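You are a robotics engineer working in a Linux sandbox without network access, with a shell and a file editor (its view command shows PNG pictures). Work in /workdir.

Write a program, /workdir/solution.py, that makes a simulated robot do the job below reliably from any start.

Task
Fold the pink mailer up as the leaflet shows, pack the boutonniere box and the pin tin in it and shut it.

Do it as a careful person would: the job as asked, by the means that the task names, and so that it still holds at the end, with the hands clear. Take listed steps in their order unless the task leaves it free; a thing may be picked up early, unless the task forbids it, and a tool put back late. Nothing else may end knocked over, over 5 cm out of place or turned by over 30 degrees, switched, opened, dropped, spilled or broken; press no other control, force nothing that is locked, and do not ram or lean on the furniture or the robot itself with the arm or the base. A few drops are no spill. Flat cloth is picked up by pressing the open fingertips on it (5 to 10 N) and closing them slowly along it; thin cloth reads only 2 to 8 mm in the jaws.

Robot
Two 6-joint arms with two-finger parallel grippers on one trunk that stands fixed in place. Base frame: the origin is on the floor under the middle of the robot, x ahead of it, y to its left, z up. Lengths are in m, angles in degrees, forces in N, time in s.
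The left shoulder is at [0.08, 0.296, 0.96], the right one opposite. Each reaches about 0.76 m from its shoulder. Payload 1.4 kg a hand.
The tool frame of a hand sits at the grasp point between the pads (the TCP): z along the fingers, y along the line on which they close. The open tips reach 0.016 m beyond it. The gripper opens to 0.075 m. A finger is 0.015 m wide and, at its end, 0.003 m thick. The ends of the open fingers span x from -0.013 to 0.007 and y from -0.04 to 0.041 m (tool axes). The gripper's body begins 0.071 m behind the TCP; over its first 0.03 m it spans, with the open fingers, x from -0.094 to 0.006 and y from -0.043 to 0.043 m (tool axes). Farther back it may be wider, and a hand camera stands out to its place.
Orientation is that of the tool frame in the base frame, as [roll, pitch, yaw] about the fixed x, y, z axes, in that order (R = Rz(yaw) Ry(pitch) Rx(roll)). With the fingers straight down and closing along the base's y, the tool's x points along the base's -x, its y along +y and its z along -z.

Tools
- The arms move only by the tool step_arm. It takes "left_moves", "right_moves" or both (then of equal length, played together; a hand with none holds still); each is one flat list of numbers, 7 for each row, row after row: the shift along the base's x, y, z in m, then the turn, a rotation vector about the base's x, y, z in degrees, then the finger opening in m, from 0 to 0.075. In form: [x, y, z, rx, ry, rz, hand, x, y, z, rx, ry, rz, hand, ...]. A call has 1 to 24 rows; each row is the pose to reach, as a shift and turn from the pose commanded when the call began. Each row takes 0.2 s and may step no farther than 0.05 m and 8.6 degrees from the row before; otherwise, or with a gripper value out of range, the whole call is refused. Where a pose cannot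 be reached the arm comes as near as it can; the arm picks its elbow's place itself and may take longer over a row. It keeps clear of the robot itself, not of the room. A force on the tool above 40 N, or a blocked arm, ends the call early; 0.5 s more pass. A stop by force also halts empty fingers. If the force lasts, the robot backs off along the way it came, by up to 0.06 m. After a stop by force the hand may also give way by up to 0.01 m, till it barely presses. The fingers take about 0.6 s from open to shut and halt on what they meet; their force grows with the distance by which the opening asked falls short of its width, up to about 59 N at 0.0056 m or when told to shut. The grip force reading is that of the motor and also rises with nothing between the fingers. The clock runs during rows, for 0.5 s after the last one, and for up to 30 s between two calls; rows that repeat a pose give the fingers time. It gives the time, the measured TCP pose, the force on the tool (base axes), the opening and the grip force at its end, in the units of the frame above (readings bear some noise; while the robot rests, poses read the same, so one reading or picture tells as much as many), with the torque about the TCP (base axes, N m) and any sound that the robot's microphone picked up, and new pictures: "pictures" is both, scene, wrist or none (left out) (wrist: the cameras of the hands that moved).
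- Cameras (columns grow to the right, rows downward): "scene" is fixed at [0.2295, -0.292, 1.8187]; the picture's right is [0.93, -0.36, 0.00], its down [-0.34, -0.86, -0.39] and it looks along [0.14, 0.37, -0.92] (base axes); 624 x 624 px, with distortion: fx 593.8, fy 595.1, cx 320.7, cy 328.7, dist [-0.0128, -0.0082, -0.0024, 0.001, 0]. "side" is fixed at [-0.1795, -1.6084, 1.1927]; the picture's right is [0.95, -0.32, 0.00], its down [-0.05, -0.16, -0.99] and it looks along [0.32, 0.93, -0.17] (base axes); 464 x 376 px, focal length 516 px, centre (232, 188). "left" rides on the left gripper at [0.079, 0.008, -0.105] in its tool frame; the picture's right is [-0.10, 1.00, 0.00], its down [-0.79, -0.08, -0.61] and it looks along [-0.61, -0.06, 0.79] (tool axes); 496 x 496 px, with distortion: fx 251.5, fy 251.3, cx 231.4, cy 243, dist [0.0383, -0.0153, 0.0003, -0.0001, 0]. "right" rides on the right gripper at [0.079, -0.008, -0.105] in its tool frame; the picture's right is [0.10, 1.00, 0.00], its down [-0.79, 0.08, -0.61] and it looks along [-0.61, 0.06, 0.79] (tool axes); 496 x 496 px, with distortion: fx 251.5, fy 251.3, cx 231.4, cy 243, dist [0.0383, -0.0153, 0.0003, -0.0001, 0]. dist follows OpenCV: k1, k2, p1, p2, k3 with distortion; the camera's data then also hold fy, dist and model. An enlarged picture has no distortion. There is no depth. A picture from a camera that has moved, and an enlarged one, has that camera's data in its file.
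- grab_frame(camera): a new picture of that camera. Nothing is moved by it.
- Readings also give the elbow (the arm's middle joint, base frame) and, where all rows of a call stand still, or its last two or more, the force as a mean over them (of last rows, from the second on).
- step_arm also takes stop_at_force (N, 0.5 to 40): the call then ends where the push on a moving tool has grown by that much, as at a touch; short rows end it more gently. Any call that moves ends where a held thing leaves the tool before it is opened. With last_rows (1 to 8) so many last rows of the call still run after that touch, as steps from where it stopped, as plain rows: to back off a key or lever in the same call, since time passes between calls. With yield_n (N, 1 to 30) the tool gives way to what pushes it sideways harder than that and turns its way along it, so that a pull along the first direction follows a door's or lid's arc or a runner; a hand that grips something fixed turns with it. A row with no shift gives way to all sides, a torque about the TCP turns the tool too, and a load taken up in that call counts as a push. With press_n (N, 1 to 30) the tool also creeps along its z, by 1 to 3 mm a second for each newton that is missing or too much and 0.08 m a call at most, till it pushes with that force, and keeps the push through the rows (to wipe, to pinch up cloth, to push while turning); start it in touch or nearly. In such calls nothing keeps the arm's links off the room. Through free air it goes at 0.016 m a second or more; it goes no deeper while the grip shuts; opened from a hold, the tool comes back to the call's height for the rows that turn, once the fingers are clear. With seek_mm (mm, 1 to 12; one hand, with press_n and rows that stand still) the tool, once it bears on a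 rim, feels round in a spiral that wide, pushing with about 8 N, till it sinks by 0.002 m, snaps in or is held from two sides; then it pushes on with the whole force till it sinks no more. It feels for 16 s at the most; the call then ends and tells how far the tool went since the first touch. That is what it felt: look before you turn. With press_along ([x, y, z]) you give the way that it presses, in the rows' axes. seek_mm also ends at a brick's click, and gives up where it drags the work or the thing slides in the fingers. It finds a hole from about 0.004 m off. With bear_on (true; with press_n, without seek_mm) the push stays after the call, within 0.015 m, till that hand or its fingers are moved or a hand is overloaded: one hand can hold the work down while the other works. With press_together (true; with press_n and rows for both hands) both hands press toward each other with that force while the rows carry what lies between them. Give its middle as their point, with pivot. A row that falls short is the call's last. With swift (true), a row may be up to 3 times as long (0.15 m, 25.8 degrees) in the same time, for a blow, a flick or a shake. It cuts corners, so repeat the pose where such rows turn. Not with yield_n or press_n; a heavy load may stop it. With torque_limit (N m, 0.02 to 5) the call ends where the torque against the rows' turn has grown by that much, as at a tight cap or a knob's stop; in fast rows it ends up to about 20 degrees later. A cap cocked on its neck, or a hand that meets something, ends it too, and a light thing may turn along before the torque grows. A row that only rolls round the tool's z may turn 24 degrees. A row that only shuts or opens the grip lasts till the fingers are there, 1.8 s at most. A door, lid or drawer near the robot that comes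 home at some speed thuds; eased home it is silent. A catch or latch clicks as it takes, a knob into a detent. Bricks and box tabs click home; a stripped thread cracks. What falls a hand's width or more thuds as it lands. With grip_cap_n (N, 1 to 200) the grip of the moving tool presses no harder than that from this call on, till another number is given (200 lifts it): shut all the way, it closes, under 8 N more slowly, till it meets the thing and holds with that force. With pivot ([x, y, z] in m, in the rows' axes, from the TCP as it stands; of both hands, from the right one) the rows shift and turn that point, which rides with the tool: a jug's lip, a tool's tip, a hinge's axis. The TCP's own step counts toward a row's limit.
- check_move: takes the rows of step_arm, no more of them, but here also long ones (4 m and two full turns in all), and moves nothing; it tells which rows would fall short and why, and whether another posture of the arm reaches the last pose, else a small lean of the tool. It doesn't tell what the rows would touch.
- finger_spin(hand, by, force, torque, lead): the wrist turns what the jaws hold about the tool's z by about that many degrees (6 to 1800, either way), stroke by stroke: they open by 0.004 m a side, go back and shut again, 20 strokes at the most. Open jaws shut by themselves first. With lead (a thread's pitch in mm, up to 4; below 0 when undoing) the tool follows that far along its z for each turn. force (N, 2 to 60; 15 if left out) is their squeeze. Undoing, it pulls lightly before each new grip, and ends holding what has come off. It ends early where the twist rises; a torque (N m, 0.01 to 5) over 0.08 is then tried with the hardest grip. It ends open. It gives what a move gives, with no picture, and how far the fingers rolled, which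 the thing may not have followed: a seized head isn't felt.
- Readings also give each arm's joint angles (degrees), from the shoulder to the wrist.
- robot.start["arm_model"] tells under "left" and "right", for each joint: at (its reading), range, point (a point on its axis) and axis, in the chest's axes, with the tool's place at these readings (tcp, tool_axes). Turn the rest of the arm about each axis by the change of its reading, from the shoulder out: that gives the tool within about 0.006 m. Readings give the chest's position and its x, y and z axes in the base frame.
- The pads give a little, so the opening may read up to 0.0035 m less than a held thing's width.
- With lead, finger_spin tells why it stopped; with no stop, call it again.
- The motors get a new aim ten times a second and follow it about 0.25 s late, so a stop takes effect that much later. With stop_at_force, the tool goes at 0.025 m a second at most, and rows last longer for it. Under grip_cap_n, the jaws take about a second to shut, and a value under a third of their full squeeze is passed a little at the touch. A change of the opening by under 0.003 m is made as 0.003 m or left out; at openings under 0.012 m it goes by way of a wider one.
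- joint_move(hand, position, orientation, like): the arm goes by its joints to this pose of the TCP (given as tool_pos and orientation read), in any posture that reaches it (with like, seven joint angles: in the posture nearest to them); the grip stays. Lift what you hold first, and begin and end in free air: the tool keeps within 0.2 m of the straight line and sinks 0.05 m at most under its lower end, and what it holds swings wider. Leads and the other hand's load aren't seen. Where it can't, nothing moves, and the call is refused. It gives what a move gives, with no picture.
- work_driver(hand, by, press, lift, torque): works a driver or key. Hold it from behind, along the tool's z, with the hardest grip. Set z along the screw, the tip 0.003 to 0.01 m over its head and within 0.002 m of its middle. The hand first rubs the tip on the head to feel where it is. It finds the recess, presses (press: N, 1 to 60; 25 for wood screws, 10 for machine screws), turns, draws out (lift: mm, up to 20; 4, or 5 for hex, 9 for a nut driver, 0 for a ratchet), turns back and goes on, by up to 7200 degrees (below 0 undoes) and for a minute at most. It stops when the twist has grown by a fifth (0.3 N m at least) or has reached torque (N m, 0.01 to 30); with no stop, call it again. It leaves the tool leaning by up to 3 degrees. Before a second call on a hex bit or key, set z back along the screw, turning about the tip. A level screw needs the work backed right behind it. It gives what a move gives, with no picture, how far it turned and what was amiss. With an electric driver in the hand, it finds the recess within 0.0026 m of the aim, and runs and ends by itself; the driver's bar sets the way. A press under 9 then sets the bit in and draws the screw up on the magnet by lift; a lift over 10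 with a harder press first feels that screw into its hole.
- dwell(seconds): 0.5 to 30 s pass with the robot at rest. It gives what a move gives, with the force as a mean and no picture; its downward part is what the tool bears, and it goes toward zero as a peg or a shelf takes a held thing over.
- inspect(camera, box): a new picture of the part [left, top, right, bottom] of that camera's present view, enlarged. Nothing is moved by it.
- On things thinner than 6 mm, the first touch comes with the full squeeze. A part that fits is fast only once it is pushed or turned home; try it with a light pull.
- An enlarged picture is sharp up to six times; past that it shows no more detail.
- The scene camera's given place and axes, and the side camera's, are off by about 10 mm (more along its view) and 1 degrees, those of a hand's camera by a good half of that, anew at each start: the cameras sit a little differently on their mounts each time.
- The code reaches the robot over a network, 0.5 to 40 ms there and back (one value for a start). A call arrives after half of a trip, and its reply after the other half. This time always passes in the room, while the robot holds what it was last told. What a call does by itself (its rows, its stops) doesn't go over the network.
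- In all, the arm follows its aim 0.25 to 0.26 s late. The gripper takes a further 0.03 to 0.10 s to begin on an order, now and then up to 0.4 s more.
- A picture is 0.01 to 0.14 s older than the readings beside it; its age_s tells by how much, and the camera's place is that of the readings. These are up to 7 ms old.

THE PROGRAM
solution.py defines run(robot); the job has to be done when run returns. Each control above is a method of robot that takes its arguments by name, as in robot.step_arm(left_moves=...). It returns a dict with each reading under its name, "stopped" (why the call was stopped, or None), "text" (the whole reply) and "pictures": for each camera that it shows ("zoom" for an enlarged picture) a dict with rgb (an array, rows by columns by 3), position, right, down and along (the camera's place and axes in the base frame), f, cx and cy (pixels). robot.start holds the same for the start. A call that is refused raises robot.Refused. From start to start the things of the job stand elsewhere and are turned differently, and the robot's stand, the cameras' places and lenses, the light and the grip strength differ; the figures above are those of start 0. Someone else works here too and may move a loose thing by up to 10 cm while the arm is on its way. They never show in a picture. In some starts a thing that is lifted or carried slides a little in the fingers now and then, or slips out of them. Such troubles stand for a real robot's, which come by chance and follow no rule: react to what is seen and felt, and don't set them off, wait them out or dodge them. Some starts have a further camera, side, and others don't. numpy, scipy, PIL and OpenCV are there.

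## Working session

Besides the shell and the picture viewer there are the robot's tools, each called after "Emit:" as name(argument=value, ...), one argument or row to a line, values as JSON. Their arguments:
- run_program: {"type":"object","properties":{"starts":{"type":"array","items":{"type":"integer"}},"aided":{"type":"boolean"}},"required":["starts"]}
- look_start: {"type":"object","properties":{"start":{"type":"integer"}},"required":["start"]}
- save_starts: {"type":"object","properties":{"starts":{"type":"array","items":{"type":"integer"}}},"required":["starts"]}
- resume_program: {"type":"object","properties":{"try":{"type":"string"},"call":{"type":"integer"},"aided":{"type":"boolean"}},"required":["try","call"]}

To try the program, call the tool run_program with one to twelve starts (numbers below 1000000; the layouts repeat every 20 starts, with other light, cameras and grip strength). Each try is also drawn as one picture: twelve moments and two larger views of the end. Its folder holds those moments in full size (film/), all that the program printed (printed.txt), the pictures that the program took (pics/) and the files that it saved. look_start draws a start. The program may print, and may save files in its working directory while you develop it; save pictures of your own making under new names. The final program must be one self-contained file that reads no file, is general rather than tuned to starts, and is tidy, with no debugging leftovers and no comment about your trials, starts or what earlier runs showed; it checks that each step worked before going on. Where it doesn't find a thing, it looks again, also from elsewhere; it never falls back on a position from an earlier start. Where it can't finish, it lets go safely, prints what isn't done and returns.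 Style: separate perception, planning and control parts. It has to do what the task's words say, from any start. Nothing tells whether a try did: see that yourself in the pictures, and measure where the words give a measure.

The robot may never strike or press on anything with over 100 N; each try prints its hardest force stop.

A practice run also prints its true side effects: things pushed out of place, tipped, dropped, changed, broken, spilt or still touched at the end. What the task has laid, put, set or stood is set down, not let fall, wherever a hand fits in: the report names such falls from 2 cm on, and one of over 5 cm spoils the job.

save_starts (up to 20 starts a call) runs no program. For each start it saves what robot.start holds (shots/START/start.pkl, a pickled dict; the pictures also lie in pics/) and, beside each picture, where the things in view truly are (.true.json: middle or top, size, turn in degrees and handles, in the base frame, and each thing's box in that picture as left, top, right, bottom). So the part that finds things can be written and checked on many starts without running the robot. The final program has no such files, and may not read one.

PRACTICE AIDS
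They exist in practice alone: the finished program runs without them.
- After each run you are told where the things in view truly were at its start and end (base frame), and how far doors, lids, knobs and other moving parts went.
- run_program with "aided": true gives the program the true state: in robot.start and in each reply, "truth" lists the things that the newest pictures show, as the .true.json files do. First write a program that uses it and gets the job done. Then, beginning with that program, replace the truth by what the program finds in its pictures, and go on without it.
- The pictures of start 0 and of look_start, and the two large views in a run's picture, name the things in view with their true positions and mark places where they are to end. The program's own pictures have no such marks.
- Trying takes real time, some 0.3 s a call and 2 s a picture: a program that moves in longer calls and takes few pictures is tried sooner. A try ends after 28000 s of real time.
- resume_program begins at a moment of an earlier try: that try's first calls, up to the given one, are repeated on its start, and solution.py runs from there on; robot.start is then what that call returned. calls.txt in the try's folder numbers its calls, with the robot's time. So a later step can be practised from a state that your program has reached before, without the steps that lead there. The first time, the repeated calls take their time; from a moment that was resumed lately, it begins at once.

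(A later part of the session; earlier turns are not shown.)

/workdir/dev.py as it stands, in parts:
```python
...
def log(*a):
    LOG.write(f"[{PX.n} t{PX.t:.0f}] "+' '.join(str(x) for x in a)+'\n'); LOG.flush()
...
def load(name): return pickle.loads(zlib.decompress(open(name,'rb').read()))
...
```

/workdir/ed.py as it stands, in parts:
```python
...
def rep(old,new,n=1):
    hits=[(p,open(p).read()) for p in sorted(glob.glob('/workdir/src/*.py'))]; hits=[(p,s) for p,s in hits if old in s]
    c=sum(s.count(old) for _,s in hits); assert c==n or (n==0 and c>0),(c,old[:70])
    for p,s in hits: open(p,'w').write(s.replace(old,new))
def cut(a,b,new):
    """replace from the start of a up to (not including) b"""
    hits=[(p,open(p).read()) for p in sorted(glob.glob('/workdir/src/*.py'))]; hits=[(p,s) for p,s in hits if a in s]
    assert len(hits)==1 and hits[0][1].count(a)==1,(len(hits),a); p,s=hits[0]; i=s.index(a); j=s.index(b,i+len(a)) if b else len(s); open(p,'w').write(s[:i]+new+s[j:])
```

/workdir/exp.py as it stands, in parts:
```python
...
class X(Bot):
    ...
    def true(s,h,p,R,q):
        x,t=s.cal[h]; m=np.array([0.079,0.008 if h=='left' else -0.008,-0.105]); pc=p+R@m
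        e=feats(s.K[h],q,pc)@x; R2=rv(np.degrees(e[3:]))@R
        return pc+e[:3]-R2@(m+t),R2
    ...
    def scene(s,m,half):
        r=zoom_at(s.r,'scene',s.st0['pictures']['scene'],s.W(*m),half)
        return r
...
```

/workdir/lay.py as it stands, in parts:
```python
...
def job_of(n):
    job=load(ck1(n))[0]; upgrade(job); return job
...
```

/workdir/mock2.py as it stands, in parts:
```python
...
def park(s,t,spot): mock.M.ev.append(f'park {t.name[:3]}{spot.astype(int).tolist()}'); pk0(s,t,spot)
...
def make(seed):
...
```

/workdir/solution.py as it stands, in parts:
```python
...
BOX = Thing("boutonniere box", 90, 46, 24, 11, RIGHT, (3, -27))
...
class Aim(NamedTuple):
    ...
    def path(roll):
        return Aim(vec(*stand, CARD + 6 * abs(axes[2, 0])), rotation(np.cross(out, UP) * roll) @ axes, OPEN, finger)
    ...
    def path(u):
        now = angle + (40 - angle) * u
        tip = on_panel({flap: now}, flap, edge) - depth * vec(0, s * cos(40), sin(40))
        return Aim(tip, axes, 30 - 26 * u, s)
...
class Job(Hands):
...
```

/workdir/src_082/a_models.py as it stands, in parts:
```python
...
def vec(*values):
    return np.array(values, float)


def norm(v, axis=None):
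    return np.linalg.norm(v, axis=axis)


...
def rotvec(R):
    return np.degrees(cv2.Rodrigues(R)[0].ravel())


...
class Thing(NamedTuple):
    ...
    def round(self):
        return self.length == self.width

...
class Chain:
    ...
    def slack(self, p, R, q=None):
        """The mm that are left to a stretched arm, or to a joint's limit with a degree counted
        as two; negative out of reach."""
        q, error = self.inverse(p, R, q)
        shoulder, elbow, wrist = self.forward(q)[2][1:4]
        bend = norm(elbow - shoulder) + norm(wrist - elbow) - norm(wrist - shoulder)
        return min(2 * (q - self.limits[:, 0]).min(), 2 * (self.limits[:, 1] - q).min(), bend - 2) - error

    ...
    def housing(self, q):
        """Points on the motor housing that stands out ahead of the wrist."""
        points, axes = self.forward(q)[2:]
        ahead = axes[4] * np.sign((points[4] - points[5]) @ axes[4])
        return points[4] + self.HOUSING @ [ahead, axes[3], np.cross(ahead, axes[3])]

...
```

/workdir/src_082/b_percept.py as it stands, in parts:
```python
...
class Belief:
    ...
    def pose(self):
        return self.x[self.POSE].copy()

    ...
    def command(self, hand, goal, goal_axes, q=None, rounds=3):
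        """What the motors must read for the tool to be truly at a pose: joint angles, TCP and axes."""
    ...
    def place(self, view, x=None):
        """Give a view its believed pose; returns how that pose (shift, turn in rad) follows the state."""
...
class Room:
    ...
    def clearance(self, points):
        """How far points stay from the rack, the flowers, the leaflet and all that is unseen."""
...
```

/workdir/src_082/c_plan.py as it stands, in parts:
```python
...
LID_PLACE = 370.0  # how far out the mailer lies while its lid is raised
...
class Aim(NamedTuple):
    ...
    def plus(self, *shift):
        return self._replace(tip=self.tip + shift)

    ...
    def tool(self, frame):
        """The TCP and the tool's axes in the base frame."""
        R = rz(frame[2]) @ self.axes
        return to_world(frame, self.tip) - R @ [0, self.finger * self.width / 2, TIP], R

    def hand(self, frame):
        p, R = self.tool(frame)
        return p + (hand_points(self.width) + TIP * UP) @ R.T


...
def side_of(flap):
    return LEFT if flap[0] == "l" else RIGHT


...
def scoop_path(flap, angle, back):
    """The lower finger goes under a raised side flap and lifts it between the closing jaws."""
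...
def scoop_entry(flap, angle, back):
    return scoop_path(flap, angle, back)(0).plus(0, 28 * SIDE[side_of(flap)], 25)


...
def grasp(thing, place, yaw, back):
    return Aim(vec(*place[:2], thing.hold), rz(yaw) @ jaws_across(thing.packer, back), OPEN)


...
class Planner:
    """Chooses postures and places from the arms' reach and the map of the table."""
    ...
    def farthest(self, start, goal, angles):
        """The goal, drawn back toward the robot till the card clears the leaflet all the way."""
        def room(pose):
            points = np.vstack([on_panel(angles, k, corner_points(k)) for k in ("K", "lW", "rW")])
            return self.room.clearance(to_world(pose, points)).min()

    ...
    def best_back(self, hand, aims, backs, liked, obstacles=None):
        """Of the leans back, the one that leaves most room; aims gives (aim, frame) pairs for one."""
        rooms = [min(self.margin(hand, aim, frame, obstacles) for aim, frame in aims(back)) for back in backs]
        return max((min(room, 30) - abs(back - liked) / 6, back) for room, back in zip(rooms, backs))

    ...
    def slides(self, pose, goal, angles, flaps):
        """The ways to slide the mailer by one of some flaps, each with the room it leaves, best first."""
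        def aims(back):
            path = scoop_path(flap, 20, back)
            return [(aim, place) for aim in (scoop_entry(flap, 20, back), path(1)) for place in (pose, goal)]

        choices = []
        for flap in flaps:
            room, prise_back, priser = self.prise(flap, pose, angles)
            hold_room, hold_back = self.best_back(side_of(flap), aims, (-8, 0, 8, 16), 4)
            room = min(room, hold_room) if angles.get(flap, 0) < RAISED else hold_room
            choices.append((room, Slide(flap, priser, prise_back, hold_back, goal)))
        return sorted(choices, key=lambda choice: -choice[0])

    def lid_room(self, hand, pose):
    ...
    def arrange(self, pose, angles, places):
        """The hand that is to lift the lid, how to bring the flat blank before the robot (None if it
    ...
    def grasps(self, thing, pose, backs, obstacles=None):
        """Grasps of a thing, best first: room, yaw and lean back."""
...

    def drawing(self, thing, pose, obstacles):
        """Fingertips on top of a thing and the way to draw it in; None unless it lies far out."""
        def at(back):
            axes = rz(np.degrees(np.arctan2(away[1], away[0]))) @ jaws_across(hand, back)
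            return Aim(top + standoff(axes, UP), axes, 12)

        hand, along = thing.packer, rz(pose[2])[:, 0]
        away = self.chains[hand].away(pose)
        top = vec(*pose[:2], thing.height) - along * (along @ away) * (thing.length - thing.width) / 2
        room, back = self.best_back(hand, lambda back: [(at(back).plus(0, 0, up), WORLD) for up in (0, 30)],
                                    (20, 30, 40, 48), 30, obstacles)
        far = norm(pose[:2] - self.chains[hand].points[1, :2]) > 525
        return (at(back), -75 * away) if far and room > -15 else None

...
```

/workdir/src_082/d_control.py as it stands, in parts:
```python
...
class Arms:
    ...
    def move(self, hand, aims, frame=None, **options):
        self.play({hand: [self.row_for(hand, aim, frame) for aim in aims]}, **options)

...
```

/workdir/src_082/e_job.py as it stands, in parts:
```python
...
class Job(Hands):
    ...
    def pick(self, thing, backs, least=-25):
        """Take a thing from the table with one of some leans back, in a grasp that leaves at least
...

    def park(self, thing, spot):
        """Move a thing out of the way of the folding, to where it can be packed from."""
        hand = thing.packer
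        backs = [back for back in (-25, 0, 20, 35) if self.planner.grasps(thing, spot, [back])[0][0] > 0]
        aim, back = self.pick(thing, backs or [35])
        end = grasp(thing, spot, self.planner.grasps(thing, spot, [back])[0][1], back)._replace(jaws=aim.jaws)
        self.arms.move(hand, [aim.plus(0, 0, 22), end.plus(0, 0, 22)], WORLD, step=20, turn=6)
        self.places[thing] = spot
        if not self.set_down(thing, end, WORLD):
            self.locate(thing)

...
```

```bash
cd /workdir; cat > t_hb.py <<'E'
import sys; S=sys.argv[1:]; sys.argv=sys.argv[:1]
from mock2 import *
def parts(P,hand,aim,frame):
    q,p,R=P.belief.command(hand,*aim.tool(frame),rounds=1)
    points=np.vstack([aim.hand(frame),P.chains[hand].housing(q)])
    trunk=norm(np.c_[points[:,0]-150,np.abs(points[:,2]-850)-22].clip(0),1).min()
    c=P.room.clearance(points)
    return [P.chains[hand].slack(p,R,q),trunk-26,c.min()],points[c.argmin()]
for n in map(int,S):
    job=make(n); P=job.planner; pose=job.belief.pose; angles=job.belief.angles
    goal=P.farthest(pose,vec(LID_PLACE,*P.home[1:]),{}); print('#',n,pose,goal)
    for flap in ('lW','lI','rI'):
        out=[]
        for b in (-32,-24,-16,-8,0,8,16,24,32,40):
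            r=[parts(P,side_of(flap),a,pl) for pl in (pose,goal) for a in (scoop_entry(flap,20,b),scoop_path(flap,20,b)(1))]
            m=np.min([x[0] for x in r],0); out.append(f"{b}:{m.min():.0f}{'str'[m.argmin()]}")
        print('  ',flap,*out, parts(P,side_of(flap),scoop_entry(flap,20,0),pose)[1].round())
E
OMP_NUM_THREADS=1 python3 t_hb.py 120 146 166 179 106 136 156 176; sed -n 850,890p src/e_job.py; python3 - <<'E'
import json,glob
for n in range(20):
    t=json.load(open(f'/workdir/shots/{n}/pics/'+[f.split('/')[-1] for f in glob.glob(f'/workdir/shots/{n}/pics/*scene.true.json')][0]))
    if n==0: print(json.dumps(t)[:1800])
E
```

```text
# 120 [393.3 137.8  37.4] [370. -10.   0.]
   lW -32:-109s -24:-88s -16:-68s -8:-26s 0:-20r 8:-28r 16:-24r 24:-28r 32:-16r 40:-20r [378. 509. 875.]
   lI -32:-80r -24:-76r -16:-65r -8:-56r 0:-44r 8:-28r 16:-26t 24:-29s 32:-80s 40:-264s [292. 495. 845.]
   rI -32:-168s -24:-147s -16:-126s -8:-105s 0:-80s 8:-57s 16:-24s 24:3s 32:24t 40:16t [668. -66. 810.]
# 146 [408.1 174.9  38.7] [370. -10.   0.]
   lW -32:-111s -24:-86s -16:-70s -8:-24r 0:-20r 8:-32r 16:-40r 24:-33r 32:-36r 40:-28r [384. 545. 875.]
   lI -32:-80r -24:-84r -16:-76r -8:-68r 0:-52r 8:-37r 16:-26t 24:-26t 32:-26t 40:-129s [295. 531. 841.]
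   rI -32:-183s -24:-164s -16:-147s -8:-130s 0:-103s 8:-89s 16:-62s 24:-25s 32:14s 40:16t [675.  -8. 794.]
# 166 [431.2 170.6  34.5] [345. -10.   0.]
   lW -32:-99s -24:-67s -16:-40s -8:-15s 0:-4r 8:2r 16:-20r 24:-24r 32:-24r 40:-24r [382. 458. 857.]
   lI -32:-76r -24:-72r -16:-75r -8:-71r 0:-56r 8:-43r 16:-32r 24:-28r 32:-26t 40:-60s [347. 533. 844.]
   rI -32:-181s -24:-160s -16:-141s -8:-126s 0:-99s 8:-86s 16:-49s 24:-15s 32:-1t 40:-8t [695. -47. 810.]
# 179 [411.9 181.7  36. ] [370. -10.   0.]
   lW -32:-111s -24:-83s -16:-65s -8:-46r 0:-31r 8:-19r 16:-20r 24:-14r 32:-14r 40:-7r [457. 586. 864.]
   lI -32:-83r -24:-87r -16:-72r -8:-72r 0:-60r 8:-42r 16:-26t 24:-26t 32:-26t 40:-43s [313. 544. 837.]
   rI -32:-183s -24:-163s -16:-143s -8:-119s 0:-95s 8:-81s 16:-48s 24:-13s 32:24t 40:16t [681. -29. 810.]
# 106 [426.4 147.8  37.1] [365. -10.   0.]
   lW -32:-109s -24:-82s -16:-65s -8:-34s 0:1r 8:-16r 16:-20r 24:-20r 32:-18r 40:-7r [398. 538. 896.]
   lI -32:-72r -24:-76r -16:-76r -8:-69r 0:-47r 8:-28r 16:-26t 24:-26t 32:-26t 40:-154s [332. 502. 852.]
   rI -32:-183s -24:-163s -16:-143s -8:-123s 0:-110s 8:-85s 16:-67s 24:-27s 32:11s 40:11t [700. -58. 810.]
# 136 [305.8 -30.3 -29.9] [335. -10.   0.]
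   lW -32:-166s -24:-145s -16:-124s -8:-108s 0:-90s 8:-49s 16:-20s 24:18s 32:44r 40:50r [670.  40. 810.]
   lI -32:-157s -24:-145s -16:-136s -8:-80s 0:4r 8:-19r 16:-20r 24:-24r 32:-20r 40:-23r [390. 326. 857.]
   rI -32:-26t -24:-26t -16:-26t -8:-26t 0:-26t 8:-65s 16:-98s 24:-172s 32:-86s 40:-257s [ 266. -288.  838.]
# 156 [306.4 -39.5 -31.4] [335. -10.   0.]
   lW -32:-173s -24:-152s -16:-132s -8:-118s 0:-99s 8:-62s 16:-29s 24:9s 32:42r 40:50r [658.  -3. 789.]
   lI -32:-157s -24:-144s -16:-117s -8:-119s 0:4r 8:-19r 16:-20r 24:-24r 32:-20r 40:-23r [620. 265. 849.]
   rI -32:-26t -24:-26t -16:-26t -8:-26t 0:-26t 8:-67s 16:-91s 24:-143s 32:-194s 40:-104s [ 260. -296.  838.]
# 176 [300.3  -8.1 -25.6] [335. -10.   0.]
   lW -32:-149s -24:-126s -16:-102s -8:-81s 0:-59s 8:-30s 16:8s 24:38r 32:50r 40:50r [659.  89. 810.]
   lI -32:-170s -24:-186s -16:-140s -8:-4r 0:4r 8:-19r 16:-20r 24:-24r 32:-20r 40:-23r [357. 354. 857.]
   rI -32:-26t -24:-26t -16:-26t -8:-26t 0:-26t 8:-47s 16:-94s 24:-316s 32:-137s 40:-299s [ 280. -268.  838.]
    # ---- All of it

    def find_again(self):
        """Look with every hinge in doubt that is not latched; if that fails, with the arms aside."""
        doubts = {k: (a, a - 30, min(a + 20, 120)) for k, a in self.belief.angles.items()
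                  if k not in self.eyes.fixed and k[1:] != "T" and abs(a) > 4}
        try:
            self.look(*SIDE, shift=8, **doubts)
        except Lost:
            self.stand_aside()
            try:
                self.look(shift=8, **doubts)
            finally:
                self.come_in()
                self.withdraw(*SIDE)

    def do(self, step):
        """Run a step; after a mishap, back off, look, and take the step up again."""
        reason = None
        for _ in range(5):
            try:
                if reason and self.planner:
                    self.find_again()
                return step()
            except Mishap as why:
                reason = why
                self.back_off(*SIDE)
        raise Unfinished(reason)


def run(robot):
    job = Job(robot)
    steps = job.steps()
    for index, (_, step) in enumerate(steps):
        try:
            job.do(step)
        except (Unfinished, robot.Refused, ValueError, cv2.error) as why:
            job.back_off(*SIDE)
            print(f"Stopped: {why}. Not done:", "; ".join(name for name, _ in steps[index:]))
            return
    print("The mailer is folded, packed and shut.")
{"time_s": 0.0, "things": [{"name": "pink mailer", "centre": [0.404, 0.147, 0.731], "size": [0.176, 0.113, 0.003], "yaw": -116.0, "tilt": 0, "foot_top_z": [0.73, 0.733], "box": [296, 272, 360, 356]}, {"name": "boutonniere box", "centre": [0.572, -0.164, 0.742], "size": [0.09, 0.046, 0.024], "yaw": -158.0, "tilt": 0, "foot_top_z": [0.73, 0.754], "box": [449, 397, 502, 450]}, {"name": "pink mailer inside", "top": [0.407, 0.146, 0.733], "size": [0.132, 0.086], "yaw": -116.0}, {"name": "pin tin", "centre": [0.299, 0.377, 0.739], "size": [0.048, 0.048, 0.018], "yaw": 121.0, "tilt": 0, "foot_top_z": [0.73, 0.748], "box":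 [230, 223, 253, 247]}, {"name": "pink mailer front wall", "centre": [0.324, 0.186, 0.731], "moves": "turns", "axis": [0.44, 0.9, 0.0], "pivot": [0.353, 0.172, 0.731], "now": 0.0, "shut_open": [90.0, 0.0], "box": [263, 271, 304, 351]}, {"name": "pink mailer left front ear", "centre": [0.373, 0.285, 0.731], "handles": [[0.385, 0.3, 0.731]], "moves": "turns", "axis": [0.9, -0.44, 0.0], "pivot": [0.36, 0.263, 0.731], "now": -0.0, "shut_open": [90.0, 0.0], "box": [273, 249, 305, 273]}, {"name": "short cream rose", "centre": [0.296, 0.483, 0.808], "size": [0.046, 0.046, 0.14], "yaw": -90.0, "tilt": 1, "foot_top_z": [0.737, 0.879], "box": [205, 150, 228, 186]}, {"name": "pink mailer left outer wall", "centre": [0.456, 0.256, 0.731], "moves": "turns", "axis": [0.9, -0.44, 0.0], "pivot": [0.442, 0.227, 0.731], "now": -0.0, "shut_open": [90.0, 0.0], "box": [304, 244, 361, 275]}, {"name": "short cream rose", "centre": [0.386, 0.483, 0.808], "size": [0.046, 0.046, 0.14], "yaw": -90.0, "tilt": 1, "foot_top_z": [0.737, 0.879], "box": [248, 148, 267, 173]}, {"name": "pink mailer left wall top", "centre": [0.472, 0.289, 0.731], "moves": "turns", "axis": [0.9, -0.44, 0.0], "p
```

```bash
cd /workdir; grep -n -A12 "^def jaws_across\|^def jaws_along\|^def hand_points\|^HAND_\|def housing\|def slack" src/a_models.py | cut -c1-150 | head -90; sed -n 13,70p src/c_plan.py; cat dv_draw.py; cat wrap.py; sed -n 1,60p dev.py
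```

```text
66:def jaws_across(hand, back=0, out=0):
67-    """Jaws close along Y; the hand leans back toward the robot and out to its own side."""
68-    return rx(-out * SIDE[hand]) @ ry(-back) @ DOWN
69-
70-
71:def jaws_along(hand, out=0, back=0):
72-    """Jaws close along X with the camera outboard; the hand leans out and back."""
73-    return ry(-back) @ rx(-out * SIDE[hand]) @ rz(-90 * SIDE[hand]) @ DOWN
74-
75-
76-# The card, in the mailer's frame: origin under the middle of the base, X toward the lid.
77-# F front wall, B back wall, L lid, K tuck; with l or r before them: FE and BE ears,
78-# O outer wall, T wall top, I inner wall, W wing. Each: parent, hinge point, way out, outline.
79-CARD = 3.0
80-
81-
82-def _panels():
83-    def whole(half):
--
200:def hand_points(width):
201-    """Points on the gripper, its camera and the wrist, in tool axes from between the tips."""
202-    points = []
203-    for d in (0, 8, 16, 28, 40, 49, 58, 70):
204-        flare = np.interp(d, [0, 40, 58], [6, 46, 94])
205-        y = width / 2 + np.interp(d, [0, 28, 70], [2, 7, 25])
206-        points += [(x, s * y, -d) for x in np.linspace(-flare, 6, int(flare / 15) + 2) for s in (1, -1)]
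207-    points += [(x, y, -d) for d in (80, 105) for x in (-94, -60, -27, 6) for y in (-42, 0, 42)]
208-    points += [(-44 + 36 * np.cos(a), 36 * np.sin(a), -d)
209-               for d in range(130, 261, 32) for a in np.arange(6) * np.pi / 3]
210-    points += [(x, y, -d) for x in (65, 105) for y in (-20, 20) for d in (118, 152)]
211-    return np.array(points, float)
212-
--
258:    def slack(self, p, R, q=None):
259-        """The mm that are left to a stretched arm, or to a joint's limit with a degree counted
260-        as two; negative out of reach."""
261-        q, error = self.inverse(p, R, q)
262-        shoulder, elbow, wrist = self.forward(q)[2][1:4]
263-        bend = norm(elbow - shoulder) + norm(wrist - elbow) - norm(wrist - shoulder)
264-        return min(2 * (q - self.limits[:, 0]).min(), 2 * (self.limits[:, 1] - q).min(), bend - 2) - error
265-
266-    def away(self, p):
267-        """The level direction from the shoulder to a point."""
268-        way = np.r_[p[:2] - self.points[1, :2], 0]
269-        return way / norm(way)
270-
271:    def housing(self, q):
272-        """Points on the motor housing that stands out ahead of the wrist."""
273-        points, axes = self.forward(q)[2:]
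274-        ahead = axes[4] * np.sign((points[4] - points[5]) @ axes[4])
275-        return points[4] + self.HOUSING @ [ahead, axes[3], np.cross(ahead, axes[3])]
276-
277-    def weight(self, q):
278-        """Gravity's torque on each joint in N m."""
279-        p, R, points, axes = self.forward(q)
280-        centres = np.vstack([(points[1:4] + points[2:5]) / 2, points[5], p + R @ [-40, 0, -100]])
281-        levers = np.cross(centres[None] - points[:, None], -9.8e-3 * UP)
282-        borne = np.arange(5)[None] >= np.arange(6)[:, None] - 1
283-        return np.einsum("jk,jkc,jc->j", borne * self.MASSES, levers, axes)
class Aim(NamedTuple):
    """Where the fingertips are to be, in the frame of the mailer unless another is named.
    finger picks the pad on that side of the tool's y, or with 0 the point between the two;
    jaws is the opening to ask for where it is to fall short of the width."""
    tip: np.ndarray
    axes: np.ndarray
    width: float = 0.0
    finger: int = 0
    force: tuple = (0, 0, 0)
    jaws: float = None

    def plus(self, *shift):
        return self._replace(tip=self.tip + shift)

    def back(self, distance):
        return self._replace(tip=self.tip - self.axes[:, 2] * distance)

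    def level(self, z):
        return self._replace(tip=vec(*self.tip[:2], z))

    def pushing(self, force):
        return self._replace(force=tuple(force))

    def opened(self, width):
        return self._replace(width=width, jaws=None)

    def riding(self, panel, before, after):
        """This aim, fixed to a panel while the hinges go from some angles to others."""
        (R0, t0), (R1, t1) = panel_frame(before, panel), panel_frame(after, panel)
        return self._replace(tip=R1 @ R0.T @ (self.tip - t0) + t1, axes=R1 @ R0.T @ self.axes)

    def tool(self, frame):
        """The TCP and the tool's axes in the base frame."""
        R = rz(frame[2]) @ self.axes
        return to_world(frame, self.tip) - R @ [0, self.finger * self.width / 2, TIP], R

    def hand(self, frame):
        p, R = self.tool(frame)
        return p + (hand_points(self.width) + TIP * UP) @ R.T


def sin(a):
    return np.sin(np.radians(a))


def cos(a):
    return np.cos(np.radians(a))


def standoff(axes, normal):
    """From a face to the middle of a fingertip whose corner touches it."""
    return normal * (6 * abs(axes[:, 0] @ normal) + 2 * abs(axes[:, 1] @ normal))


def near_finger(axes):
    """Which finger is nearer to the robot when the jaws close along X."""
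    return -int(np.sign(axes[0, 1]))

import sys
sys.path.insert(0,'/workdir')
import dev
def run(robot):
    mv0=dev.Arms.move
    def move(s,hand,aims,frame=None,**k):
        mv0(s,hand,aims,frame,**k)
        if 'draw_in' in dev.where():
            r=dev.PX.r.grab_frame(camera=hand); dev.PX.track(r['truth'])
            r=dev.PX.r.grab_frame(camera='scene'); dev.PX.track(r['truth'])
            dev.log('T',hand[0],aims[-1].tip,dev.to_world(s.belief.pose,s.tip(hand)[None])[0].round(1),'F',dev.np.round(s.reply[hand+'_wrist_force'],1),dev.PX.things.get(dev.BOX.name))
    dev.Arms.move=move
    dev.run(robot,upto=1)
import sys
sys.path.insert(0,'/workdir')
import dev
def run(robot):
    dev.run(robot)
"""dev harness: logs belief against truth, keeps checkpoints and looks"""
import sys,os,re,pickle,time,glob,traceback,inspect as insp,zlib
sys.path.insert(0,'/workdir/src'); sys.path.insert(0,'/workdir')
import numpy as np, cv2
import e_job as E
from e_job import *
from lib import short
np.set_printoptions(suppress=True,linewidth=200,precision=1)
LOG=None
def log(*a):
    LOG.write(f"[{PX.n} t{PX.t:.0f}] "+' '.join(str(x) for x in a)+'\n'); LOG.flush()
def where(skip=2):
    return '>'.join([f.function for f in insp.stack()[skip:] if f.filename.endswith('e_job.py') and f.function not in('do','<lambda>','achieve','bend','look','glance')][::-1][-3:])
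class Proxy:
    def __init__(s,robot,n=0): s.r=robot; s.start=robot.start; s.Refused=robot.Refused; s.n=n; s.t=robot.start.get('t',0); s.T={}; s.A={}; s.shots=[]; s.things={}; s.pose=None
    def __getattr__(s,k):
        if k.startswith('__'): raise AttributeError(k)
        f=getattr(s.r,k)
        def g(**a):
            s.n+=1
            try: r=f(**a)
            except s.Refused as e:
                log('REFUSED',k,str(e)[:200],where()); raise
            s.t=r.get('t',s.t)
            if k=='check_move':
                if 'fall short' in r['text']: log('check',r['text'][:150].replace('\n',' / '))
                return r
            odd=[l for l in r['text'].split('\n') if re.search('stopped in|can: row|heard',l)]
            if odd or r.get('stopped'):
                msg=re.sub(r'.*as far as the arm can: row \d+ |short by','',' / '.join(odd))[-110:]; key=(re.sub(r'[\d.]+','',msg),where())
                if key!=s.__dict__.get('key') or s.n>s.kn+2 or r.get('stopped'): log('NOTE',str(r.get('stopped') or '')[:100],msg,where())
                s.key,s.kn=key,s.n
            if r.get('pictures') and 'truth' in r: s.track(r['truth'])
            if r.get('pictures'): s.shots.append((k,a.get('camera'),r))
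            return r
        return g
    def track(s,truth):
        T={short(t['name'].replace('pink mailer ','')).replace('lid','L').replace('pink mailer','base'):t for t in truth}
        for k,v in T.items():
            if 'now' in v and k in PANELS: s.A[k]=v['now']
            if k in(BOX.name,TIN.name): s.things[k]=vec(v['centre'][0]*1000,v['centre'][1]*1000,v['yaw'],v['centre'][2]*1000-730)
        s.T=T
        def cen(k):
            P=np.array(PANELS[k][3]); c=(P.min(0)+P.max(0))/2
            return {'lW':(176.5,101),'rW':(176.5,-101),'lI':(0,192),'rI':(0,-192)}.get(k,(np.sign(c[0])*87.7,np.sign(c[1])*110) if k[-1]=='E' else c)
        ks=[k for k in T if k in PANELS and all(c in T for c in lineage(k))]
        if len(ks)<3:
            if 'base' in T: s.pose=vec(*np.array(T['base']['centre'][:2])*1000,wrap(T['base']['yaw']+90))
            return
        A=np.array([on_panel(s.A,k,[*cen(k),1.5])[:2] for k in ks]); B=np.array([T[k]['centre'][:2] for k in ks])*1000
        a=A-A.mean(0); b=B-B.mean(0); th=np.degrees(np.arctan2((a[:,0]*b[:,1]-a[:,1]*b[:,0]).sum(),(a*b).sum()))
        s.pose=vec(*(B.mean(0)-rz(th)[:2,:2]@A.mean(0)),th)
def pack(r):
    r={k:v for k,v in r.items() if k not in('text',)}
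    r['pictures']={k:{**p,'rgb':cv2.imencode('.png',p['rgb'])[1]} for k,p in r['pictures'].items()}; return r
def unpack(r):
    return {**r,'pictures':{k:{**p,'rgb':cv2.imdecode(p['rgb'],1)} for k,p in r['pictures'].items()}}
def report(b):
    A=b.angles; s=' '.join(f"{k}={A[k]:.0f}"+(f"({PX.A[k]:.0f}{'' if k in PX.T else '?'}{'!' if abs(PX.A[k]-A[k])>6 else ''})" if k in PX.A and abs(PX.A[k]-A[k])>1.5 else '') for k in HINGES if abs(A[k])>2.5 or abs(PX.A.get(k,0))>2.5)
    return f"{b.pose} d{b.pose-PX.pose if PX.pose is not None else ''} {s}"
```

```bash
cd /workdir; cat > t_plans.py <<'E'
import sys; S=sys.argv[1:]; sys.argv=sys.argv[:1]
from mock2 import *
for n in eval(S[0]):
    job=lay.job_of(n) if n<20 else make(n); P=job.planner=Planner(job.belief,job.planner.room); pose=job.belief.pose; angles=job.belief.angles
    lifter,slide,moves=P.arrange(pose,angles,job.places)
    room=slide and P.slides(pose,slide.goal,angles,[slide.flap])[0][0]
    print(n,pose.round(),lifter,slide and slide[:4],room and round(room),{t.name[:3]:(job.places[t].astype(int).tolist(),s.astype(int).tolist()) for t,s in moves.items()},flush=True)
E
export OMP_NUM_THREADS=1; (python3 t_plans.py "range(10)" > pl_a0.txt & python3 t_plans.py "range(10,20)" > pl_b0.txt; wait); cat pl_a0.txt pl_b0.txt; cat ed.py; sed -n 1,45p src/a_models.py
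```

```text
0 [391. 156. -24.] left ('rI', 'left', 0, -8) -11 {'bou': ([567, -149, 23], [564, -235, 0])}
1 [409.  30.  38.] left ('lW', 'left', 38, 16) 26 {'bou': ([644, -191, 79], [564, -235, 0])}
2 [301.  36.  -6.] right ('lI', 'left', 0, 0) 28 {'bou': ([465, -176, -47], [660, -223, 0]), 'pin': ([446, 321, 0], [540, 215, 0])}
3 [355. -18.  -5.] left None None {'bou': ([468, -237, -47], [564, -247, 0])}
4 [300.  81.  -4.] left ('lW', 'left', 20, 8) 29 {'bou': ([395, -152, 61], [564, -235, 0]), 'pin': ([573, 260, 0], [588, 311, 0])}
5 [309. 101.  -4.] right ('rW', 'left', 20, 8) 26 {'bou': ([505, -109, -40], [660, -222, 0])}
6 [433. 142.  34.] left ('lW', 'left', 30, 0) 21 {'bou': ([511, -127, -9], [564, -235, 0]), 'pin': ([468, 457, 0], [444, 359, 0])}
7 [304.  97. -25.] left ('lI', 'left', 10, 8) 21 {'bou': ([376, -141, 47], [576, -182, 0])}
8 [296. -72.  -2.] left ('lW', 'left', 38, 8) 26 {'bou': ([451, -287, -89], [564, -247, 0]), 'pin': ([496, 311, 0], [552, 311, 0])}
9 [299.  94.  -4.] left ('lW', 'left', 10, 8) 29 {'bou': ([428, -176, 14], [564, -235, 0])}
10 [328.  56. -26.] right ('rW', 'right', 38, 8) 26 {'pin': ([505, 297, 0], [552, 227, 0])}
11 [301.  18. -15.] left ('lW', 'left', 30, 16) 27 {'bou': ([449, -263, -62], [564, -247, 0]), 'pin': ([537, 268, 0], [636, 239, 0])}
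12 [420. 144. -26.] left ('rI', 'left', 10, -8) 12 {'bou': ([510, -147, 10], [564, -247, 0]), 'pin': ([456, 408, 0], [648, 239, 0])}
13 [396. -69.  27.] left ('lW', 'right', 38, 8) 23 {'bou': ([494, -329, 12], [588, -271, 30])}
14 [447. 184.  -2.] left ('rI', 'left', 10, 8) 27 {'bou': ([587, -102, -6], [564, -202, 0])}
15 [262.   7.  12.] left ('lW', 'left', 20, 8) 29 {'bou': ([509, -208, -54], [564, -247, 0]), 'pin': ([416, 287, 0], [552, 311, 0])}
16 [324.  30.   9.] left ('rI', 'right', 10, 0) 29 {'bou': ([476, -271, 32], [564, -247, 0]), 'pin': ([464, 324, 0], [564, 311, 0])}
17 [239.  10.  12.] left ('lW', 'left', 10, 8) 29 {'bou': ([453, -163, -42], [564, -247, 0]), 'pin': ([466, 314, 0], [552, 311, 0])}
18 [276.  26. -11.] left ('lW', 'left', 20, 8) 29 {'bou': ([484, -191, 64], [564, -247, 0])}
19 [391. 120. -33.] right ('rW', 'left', 30, 8) 24 {'bou': ([558, -194, -55], [648, -247, 0])}
"""usage: from ed import rep"""
import glob
def rep(old,new,n=1):
    hits=[(p,open(p).read()) for p in sorted(glob.glob('/workdir/src/*.py'))]; hits=[(p,s) for p,s in hits if old in s]
    c=sum(s.count(old) for _,s in hits); assert c==n or (n==0 and c>0),(c,old[:70])
    for p,s in hits: open(p,'w').write(s.replace(old,new))
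def cut(a,b,new):
    """replace from the start of a up to (not including) b"""
    hits=[(p,open(p).read()) for p in sorted(glob.glob('/workdir/src/*.py'))]; hits=[(p,s) for p,s in hits if a in s]
    assert len(hits)==1 and hits[0][1].count(a)==1,(len(hits),a); p,s=hits[0]; i=s.index(a); j=s.index(b,i+len(a)) if b else len(s); open(p,'w').write(s[:i]+new+s[j:])
"""Fold the pink mailer, pack the boutonniere box and the pin tin in it, and shut it.

Parts: models (card, hand, arm), perception (one filter over cameras, arms and hinges),
planning (room, grasps, fingertip paths), control (arm motion) and the job's steps.
Lengths are in mm and angles in degrees; metres appear only where the robot is called.
"""
import re
from contextlib import contextmanager
from copy import copy
from typing import NamedTuple

import cv2
import numpy as np

# ======================================================================================
# Models
# ======================================================================================

TABLE = 730.0
LEFT, RIGHT = "left", "right"
SIDE = {LEFT: 1, RIGHT: -1}
OTHER = {LEFT: RIGHT, RIGHT: LEFT}
UP = np.array([0.0, 0.0, 1.0])
DOWN = np.diag([-1.0, 1.0, -1.0])
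TIP = 16.0
OPEN = 75.0


def vec(*values):
    return np.array(values, float)


def norm(v, axis=None):
    return np.linalg.norm(v, axis=axis)


def rotation(v):
    return cv2.Rodrigues(np.radians(np.asarray(v, float)))[0]


def rotvec(R):
    return np.degrees(cv2.Rodrigues(R)[0].ravel())


def rx(a):
```

```bash
cd /workdir; python3 - <<'E'
from ed import *
rep('''            hold_room, hold_back = self.best_back(side_of(flap), aims, (-8, 0, 8, 16), 4)
''','''            hold_room, hold_back = self.best_back(side_of(flap), aims, (-8, 0, 8, 16), 4)
            if hold_room < 0:
                far_room, far_back = self.best_back(side_of(flap), aims, (24, 32), 4)
                hold_room, hold_back = max((hold_room, hold_back), (min(far_room, 0), far_back))
''')
rep('''        """The ways to slide the mailer by one of some flaps, each with the room it leaves, best first."""
''','''        """The ways to slide the mailer by one of some flaps, each with the room it leaves, best first.
        The hand leans far back only for a flap that it cannot reach otherwise."""
''')
cut('''    def park(self, thing, spot):''','''        self.arms.move(hand, [aim.plus(0, 0, 22), end''','''    def park(self, thing, spot):
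        """Move a thing out of the way of the folding, to where it can be packed from."""
        hand, backs = thing.packer, self.planner.leans(thing, spot)
        halt = self.planner.halt(thing, self.places[thing], spot)
        if halt is not None:
            self.park(thing, halt)
        aim, back = self.pick(thing, backs)
        end = self.planner.release(thing, spot, aim, back)
''')
rep('''    def drawing(self, thing, pose, obstacles):''','''    def leans(self, thing, spot):
        """The leans back with which a thing can be set down at a spot."""
        return [back for back in (-25, 0, 20, 35) if self.grasps(thing, spot, [back])[0][0] > 0] or [35]

    def halt(self, thing, place, spot, x=380):
        """Where a thing is set down and grasped anew on its way out to a spot; None unless it lies
        so near the robot that no lean back suits both ends."""
        if place[0] < x - 20 and spot[0] > x + 20 and self.grasps(thing, place, self.leans(thing, spot))[0][0] < 0:
            return vec(x, np.interp(x, [place[0], spot[0]], [place[1], spot[1]]), spot[2])
        return None

    def release(self, thing, spot, grip, back):
        """The hand that sets a thing down at a spot, turned little from how it gripped."""
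        ends = [(room, grasp(thing, spot, yaw, back)) for room, yaw, _ in self.grasps(thing, spot, [back])]
        _, end = max(ends, key=lambda end: min(end[0], 15) - norm(rotvec(end[1].axes @ grip.axes.T)) / 10)
        return end._replace(jaws=grip.jaws)

    def drawing(self, thing, pose, obstacles):''')
E
sed -n '/def park(self/,/def pack/p' src/e_job.py
export OMP_NUM_THREADS=1; (python3 t_plans.py "range(10)" > pl_a1.txt & python3 t_plans.py "range(10,20)" > pl_b1.txt; wait); diff pl_a0.txt pl_a1.txt; diff pl_b0.txt pl_b1.txt
(python3 mock2.py "[1,2,3,9,10]" "[141,142,170,178,111,120]" > m_a.txt & python3 mock2.py "[1,2,3,9,10]" "[146,166,179,106,136,156,176]" > m_b.txt; wait); cat m_a.txt m_b.txt
```

```text
    def park(self, thing, spot):
        """Move a thing out of the way of the folding, to where it can be packed from."""
        hand, backs = thing.packer, self.planner.leans(thing, spot)
        halt = self.planner.halt(thing, self.places[thing], spot)
        if halt is not None:
            self.park(thing, halt)
        aim, back = self.pick(thing, backs)
        end = self.planner.release(thing, spot, aim, back)
        self.arms.move(hand, [aim.plus(0, 0, 22), end.plus(0, 0, 22)], WORLD, step=20, turn=6)
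        self.places[thing] = spot
        if not self.set_down(thing, end, WORLD):
            self.locate(thing)

    def pack(self, thing):
1c1
< 0 [391. 156. -24.] left ('rI', 'left', 0, -8) -11 {'bou': ([567, -149, 23], [564, -235, 0])}
---
> 0 [391. 156. -24.] left ('lW', 'left', 30, 32) -9 {'bou': ([567, -149, 23], [564, -235, 0])}
#141 [421 99 -39] [ 314 -157 18] [398 372 0] r park bou[648, -247, 0] park bou[380, -174, 0] drag rW cpu16
#142 [314 -20 27] [ 254 -225 -9] [470 251 0] r park bou[660, -223, 0] park bou[380, -224, 0] park pin[540, 215, 0] drag rI drag rI cpu19
#170 [342 121 28] [ 252 -215 29] [607 333 0] l park bou[564, -247, 0] park bou[380, -228, 0] drag rI cpu16
#178 [289 -5 7] [ 429 -230 14] [383 443 0] l park bou[564, -247, 0] park pin[552, 311, 0] drag lW drag rI cpu20
#111 [283 -29 0] [ 510 -247 -70] [567 433 0] l park bou[564, -247, 0] park pin[636, 239, 0] drag lW cpu22 
     1 park>pick lIK:-225 lroom:-18 
     1 park lroom:-14
#120 [393 138 37] [ 504 -202 -5] [382 382 0] l park bou[564, -235, 0] drag rI cpu16
#146 [408 175 39] [ 570 -152 -30] [640 394 0] l park bou[564, -235, 0] park pin[372, 383, 0] drag rI cpu20
#166 [431 171 34] [538 -73 20] [432 385 0] l park bou[564, -235, 0] drag lW drag lW cpu19 
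     1 prise>act lpin:-4 
     1 drag>scoop lroom:-20
#179 [412 182 36] [293 -42 -64] [483 461 0] l park bou[564, -235, 0] drag rI cpu17
#106 [426 148 37] [ 295 -115 78] [414 415 0] l park bou[564, -235, 0] drag lW cpu17 
     1 drag>scoop lroom:-16
#136 [306 -30 -30] [ 572 -289 -62] [295 299 0] r park bou[600, -331, 0] park pin[552, 227, 0] drag rW drag lI cpu22 
     3 drag>scoop lroom:-12
#156 [306 -40 -31] [ 622 -263 -51] [413 186 0] r park bou[600, -331, 0] park pin[552, 227, 0] drag rW drag lI cpu19 
     3 drag>scoop lroom:-12
#176 [300 -8 -26] [ 564 -241 66] [468 364 0] r park bou[600, -331, 0] drag rW drag lI cpu16 
     3 drag>scoop lroom:-12
```

```bash
cd /workdir; python3 - <<'E'
from ed import *
rep('''            if hold_room < 0:
''','''            if hold_room < 6:
''')
rep('(min(far_room, 0), far_back)','(min(far_room, 6), far_back)')
E
sed -n 60,140p dev.py; cat lg.sh
```

```text
    return f"{b.pose} d{b.pose-PX.pose if PX.pose is not None else ''} {s}"
PEEK=''; UPGRADE=None
def peek(hand):
    seen=set()
    for c in ('scene',hand): PX.r.Refused; PX.grab_frame(camera=c); seen|=set(PX.T)
    return ' '.join(f"{k}={PX.A[k]:.0f}" for k in HINGES if k in seen and abs(PX.A.get(k,0))>3)
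def patch():
    look0=Eyes.look; upd0=Belief.update; shares=[]
    def update(s,v,d):
        r=upd0(s,v,d); shares.append(np.round(np.array(r)*100).astype(int).tolist()); return r
    Belief.update=update
    def look(s,reply,cameras,shift,doubts):
        b=s.belief; pre=(b.x.copy(),b.P.copy(),dict(b.seen_at),set(s.fixed)); PX.shots=[]; shares.clear(); t=time.process_time()
        v=look0(s,reply,cameras,shift,doubts); t=time.process_time()-t
        log('look',where(),''.join(c[0] for c in cameras),*shares,report(b),f'cpu{t:.1f}')
        pickle.dump(dict(pre=pre,post=(b.x.copy(),b.P.copy()),reply={k:x for k,x in reply.items() if k!='pictures'},cameras=cameras,shift=shift,doubts=doubts,shots=[(k,c,pack(r)) for k,c,r in PX.shots],A=dict(PX.A),seen=set(PX.T),pose=PX.pose,where=where()),open(f'looks/{PX.n:04d}.pkl','wb'))
        return v
    Eyes.look=look
    touch0=Arms.touch
    def touch(s,hand,aim,frame=None):
        r=touch0(s,hand,aim,frame); log('touch',where(),hand[0],aim.tip,'tip',s.tip(hand,aim.finger),'F',s.reply[hand+'_wrist_force']); return r
    Arms.touch=touch
    jaws0=Arms.jaws
    def jaws(s,hand,width,cap=200):
        r=jaws0(s,hand,width,cap); log('jaws',where(),hand[0],width,cap,f'-> {r:.1f}',peek(hand) if PEEK and re.search(PEEK,where()) and width<10 else ''); return r
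    Arms.jaws=jaws
    fol0=Arms.follow
    def follow(s,hand,path,stations,**k):
        stations=list(stations); r=fol0(s,hand,path,stations,**k); a=path(stations[-1]); log('follow',where(),hand[0],'aim',a.tip,'tip',s.tip(hand,a.finger),'lead',r,'F',s.reply[hand+'_wrist_force']); return r
    Arms.follow=follow
    ft0=E.find_thing
    def find(view,thing,middle,span,floor=0.0):
        r=ft0(view,thing,middle,span,floor); log('find',where(),thing.name[:3],view.hand,r,'true',PX.things.get(thing.name)); return r
    E.find_thing=find
    bo0=Hands.back_off
    def back_off(s,*h):
        log('BACK OFF',h,where(),str(sys.exc_info()[1])[:100]); return bo0(s,*h)
    Hands.back_off=back_off
def sig(r): return ' '.join(f'{x:.2f}' for x in [r['t'],*r['left_joint angles'],*r['right_joint angles']])
def save(job,name):
    open(name[:-1]+'sig','w').write(sig(job.arms.reply))
    keep=job.arms.robot; job.arms.robot=job.eyes.robot=None; reply=job.arms.reply; job.arms.reply={k:v for k,v in reply.items() if k!='pictures'}
    open(name,'wb').write(zlib.compress(pickle.dumps((job,PX.n,PX.A,PX.things)),1)); job.arms.robot=job.eyes.robot=keep; job.arms.reply=reply
def load(name): return pickle.loads(zlib.decompress(open(name,'rb').read()))
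def run(robot,upto=99,resume=None,extra=None):
    """resume: (try folder, step index)"""
    global LOG,PX
    LOG=open('log.txt','w'); os.makedirs('looks',exist_ok=True); PX=Proxy(robot); patch(); first=0
    if robot.start.get('t',0)>0 and not resume:
        nums=lambda t:np.array(re.findall(r'-?[\d.]+',t),float); key=nums(sig(robot.start))
        f=min(sorted(glob.glob('/workdir/runs/*/ck*.sig')),key=lambda f:np.abs(nums(open(f).read())-key).sum()); resume=(os.path.basename(os.path.dirname(f)),int(re.findall(r'ck(\d+)',f)[-1]))
        print('resumed',resume)
    if resume:
        job,PX.n,PX.A,PX.things=load(f'/workdir/runs/{resume[0]}/ck{resume[1]}.z'); first=resume[1]; job.arms.robot=job.eyes.robot=PX
        if UPGRADE: UPGRADE(job)
    else: job=Job(PX)
    if extra: return extra(job)
    for i,(name,step) in list(enumerate(job.steps()))[first:]:
        if i>first or not resume: save(job,f'ck{i}.z')
        log('=====',i,name)
        if i>upto: break
        try: job.do(step)
        except (Unfinished,robot.Refused) as why:
            log('UNFINISHED',why); print('UNFINISHED',name,why); return
        except Exception:
            log('CRASH',traceback.format_exc()); print('CRASH',name,traceback.format_exc()[-400:]); return
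    log('END'); print('ok',report(job.belief))
def trace(pattern,cams=('scene',)):
    """after each move made inside matching steps, log the truth"""
    mv0=Arms.move
    def move(s,hand,aims,frame=None,**k):
        mv0(s,hand,aims,frame,**k)
        if re.search(pattern,where()):
            seen=set()
            for c in cams:
                r=PX.r.grab_frame(camera=c); PX.track(r['truth']); seen|=set(PX.T)
            log('T',hand[0],s.tip(hand).round(),'F',np.round(s.reply[hand+'_wrist_force']),np.round(s.reply[OTHER[hand]+'_wrist_force']),(PX.pose-s.belief.pose).round(),' '.join(f"{k}={PX.A[k]:.0f}" for k in HINGES if k in seen and abs(PX.A.get(k,0))>3 and k[1:]!='I'))
    Arms.move=move
def upgrade(job):
    job.stray=getattr(job,"stray",None)
    if job.planner and not hasattr(job.planner,'belief'): job.planner.belief=job.belief
#!/bin/bash
# lg.sh RUN_DIR [grep-pattern]: compact log
grep -E "${2:-.}" /workdir/runs/$1/log.txt | sed -E 's/ +/ /g; s/\[ /[/g; s/ \]/]/g; s/ cpu.*//; s/^\[([0-9]+) t[0-9]+\]/\1/; s/([0-9])\.[0-9]*([] ,])/\1\2/g; s/, /,/g' | cut -c1-${3:-170}
```

```bash
cd /workdir; cat > dv_far.py <<'E'
import sys
sys.path.insert(0,'/workdir')
import dev
from dev import *
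def run(robot):
    pos0=Job.position; sl0=Planner.slides
    def position(s):
        yaw=s.belief.pose[2]
        if s.places[BOX][0]<440:
            dev.log('force near'); s.park(BOX,vec(275,-205,0))
        elif abs(yaw)>20:
            want='rI' if yaw>0 else 'lW'; first=[1]
            def slides(p,pose,goal,angles,flaps):
                r=sl0(p,pose,goal,angles,flaps)
                if abs(pose[2])<15: return r
                return [(30,sl._replace(hold_back=32)) if sl.flap==want else (-50,sl) for room,sl in r]
            Planner.slides=slides
        pos0(s)
    Job.position=position
    dev.run(robot,upto=2)
E
cp dv_far.py solution.py
```

```text
(no output)
```

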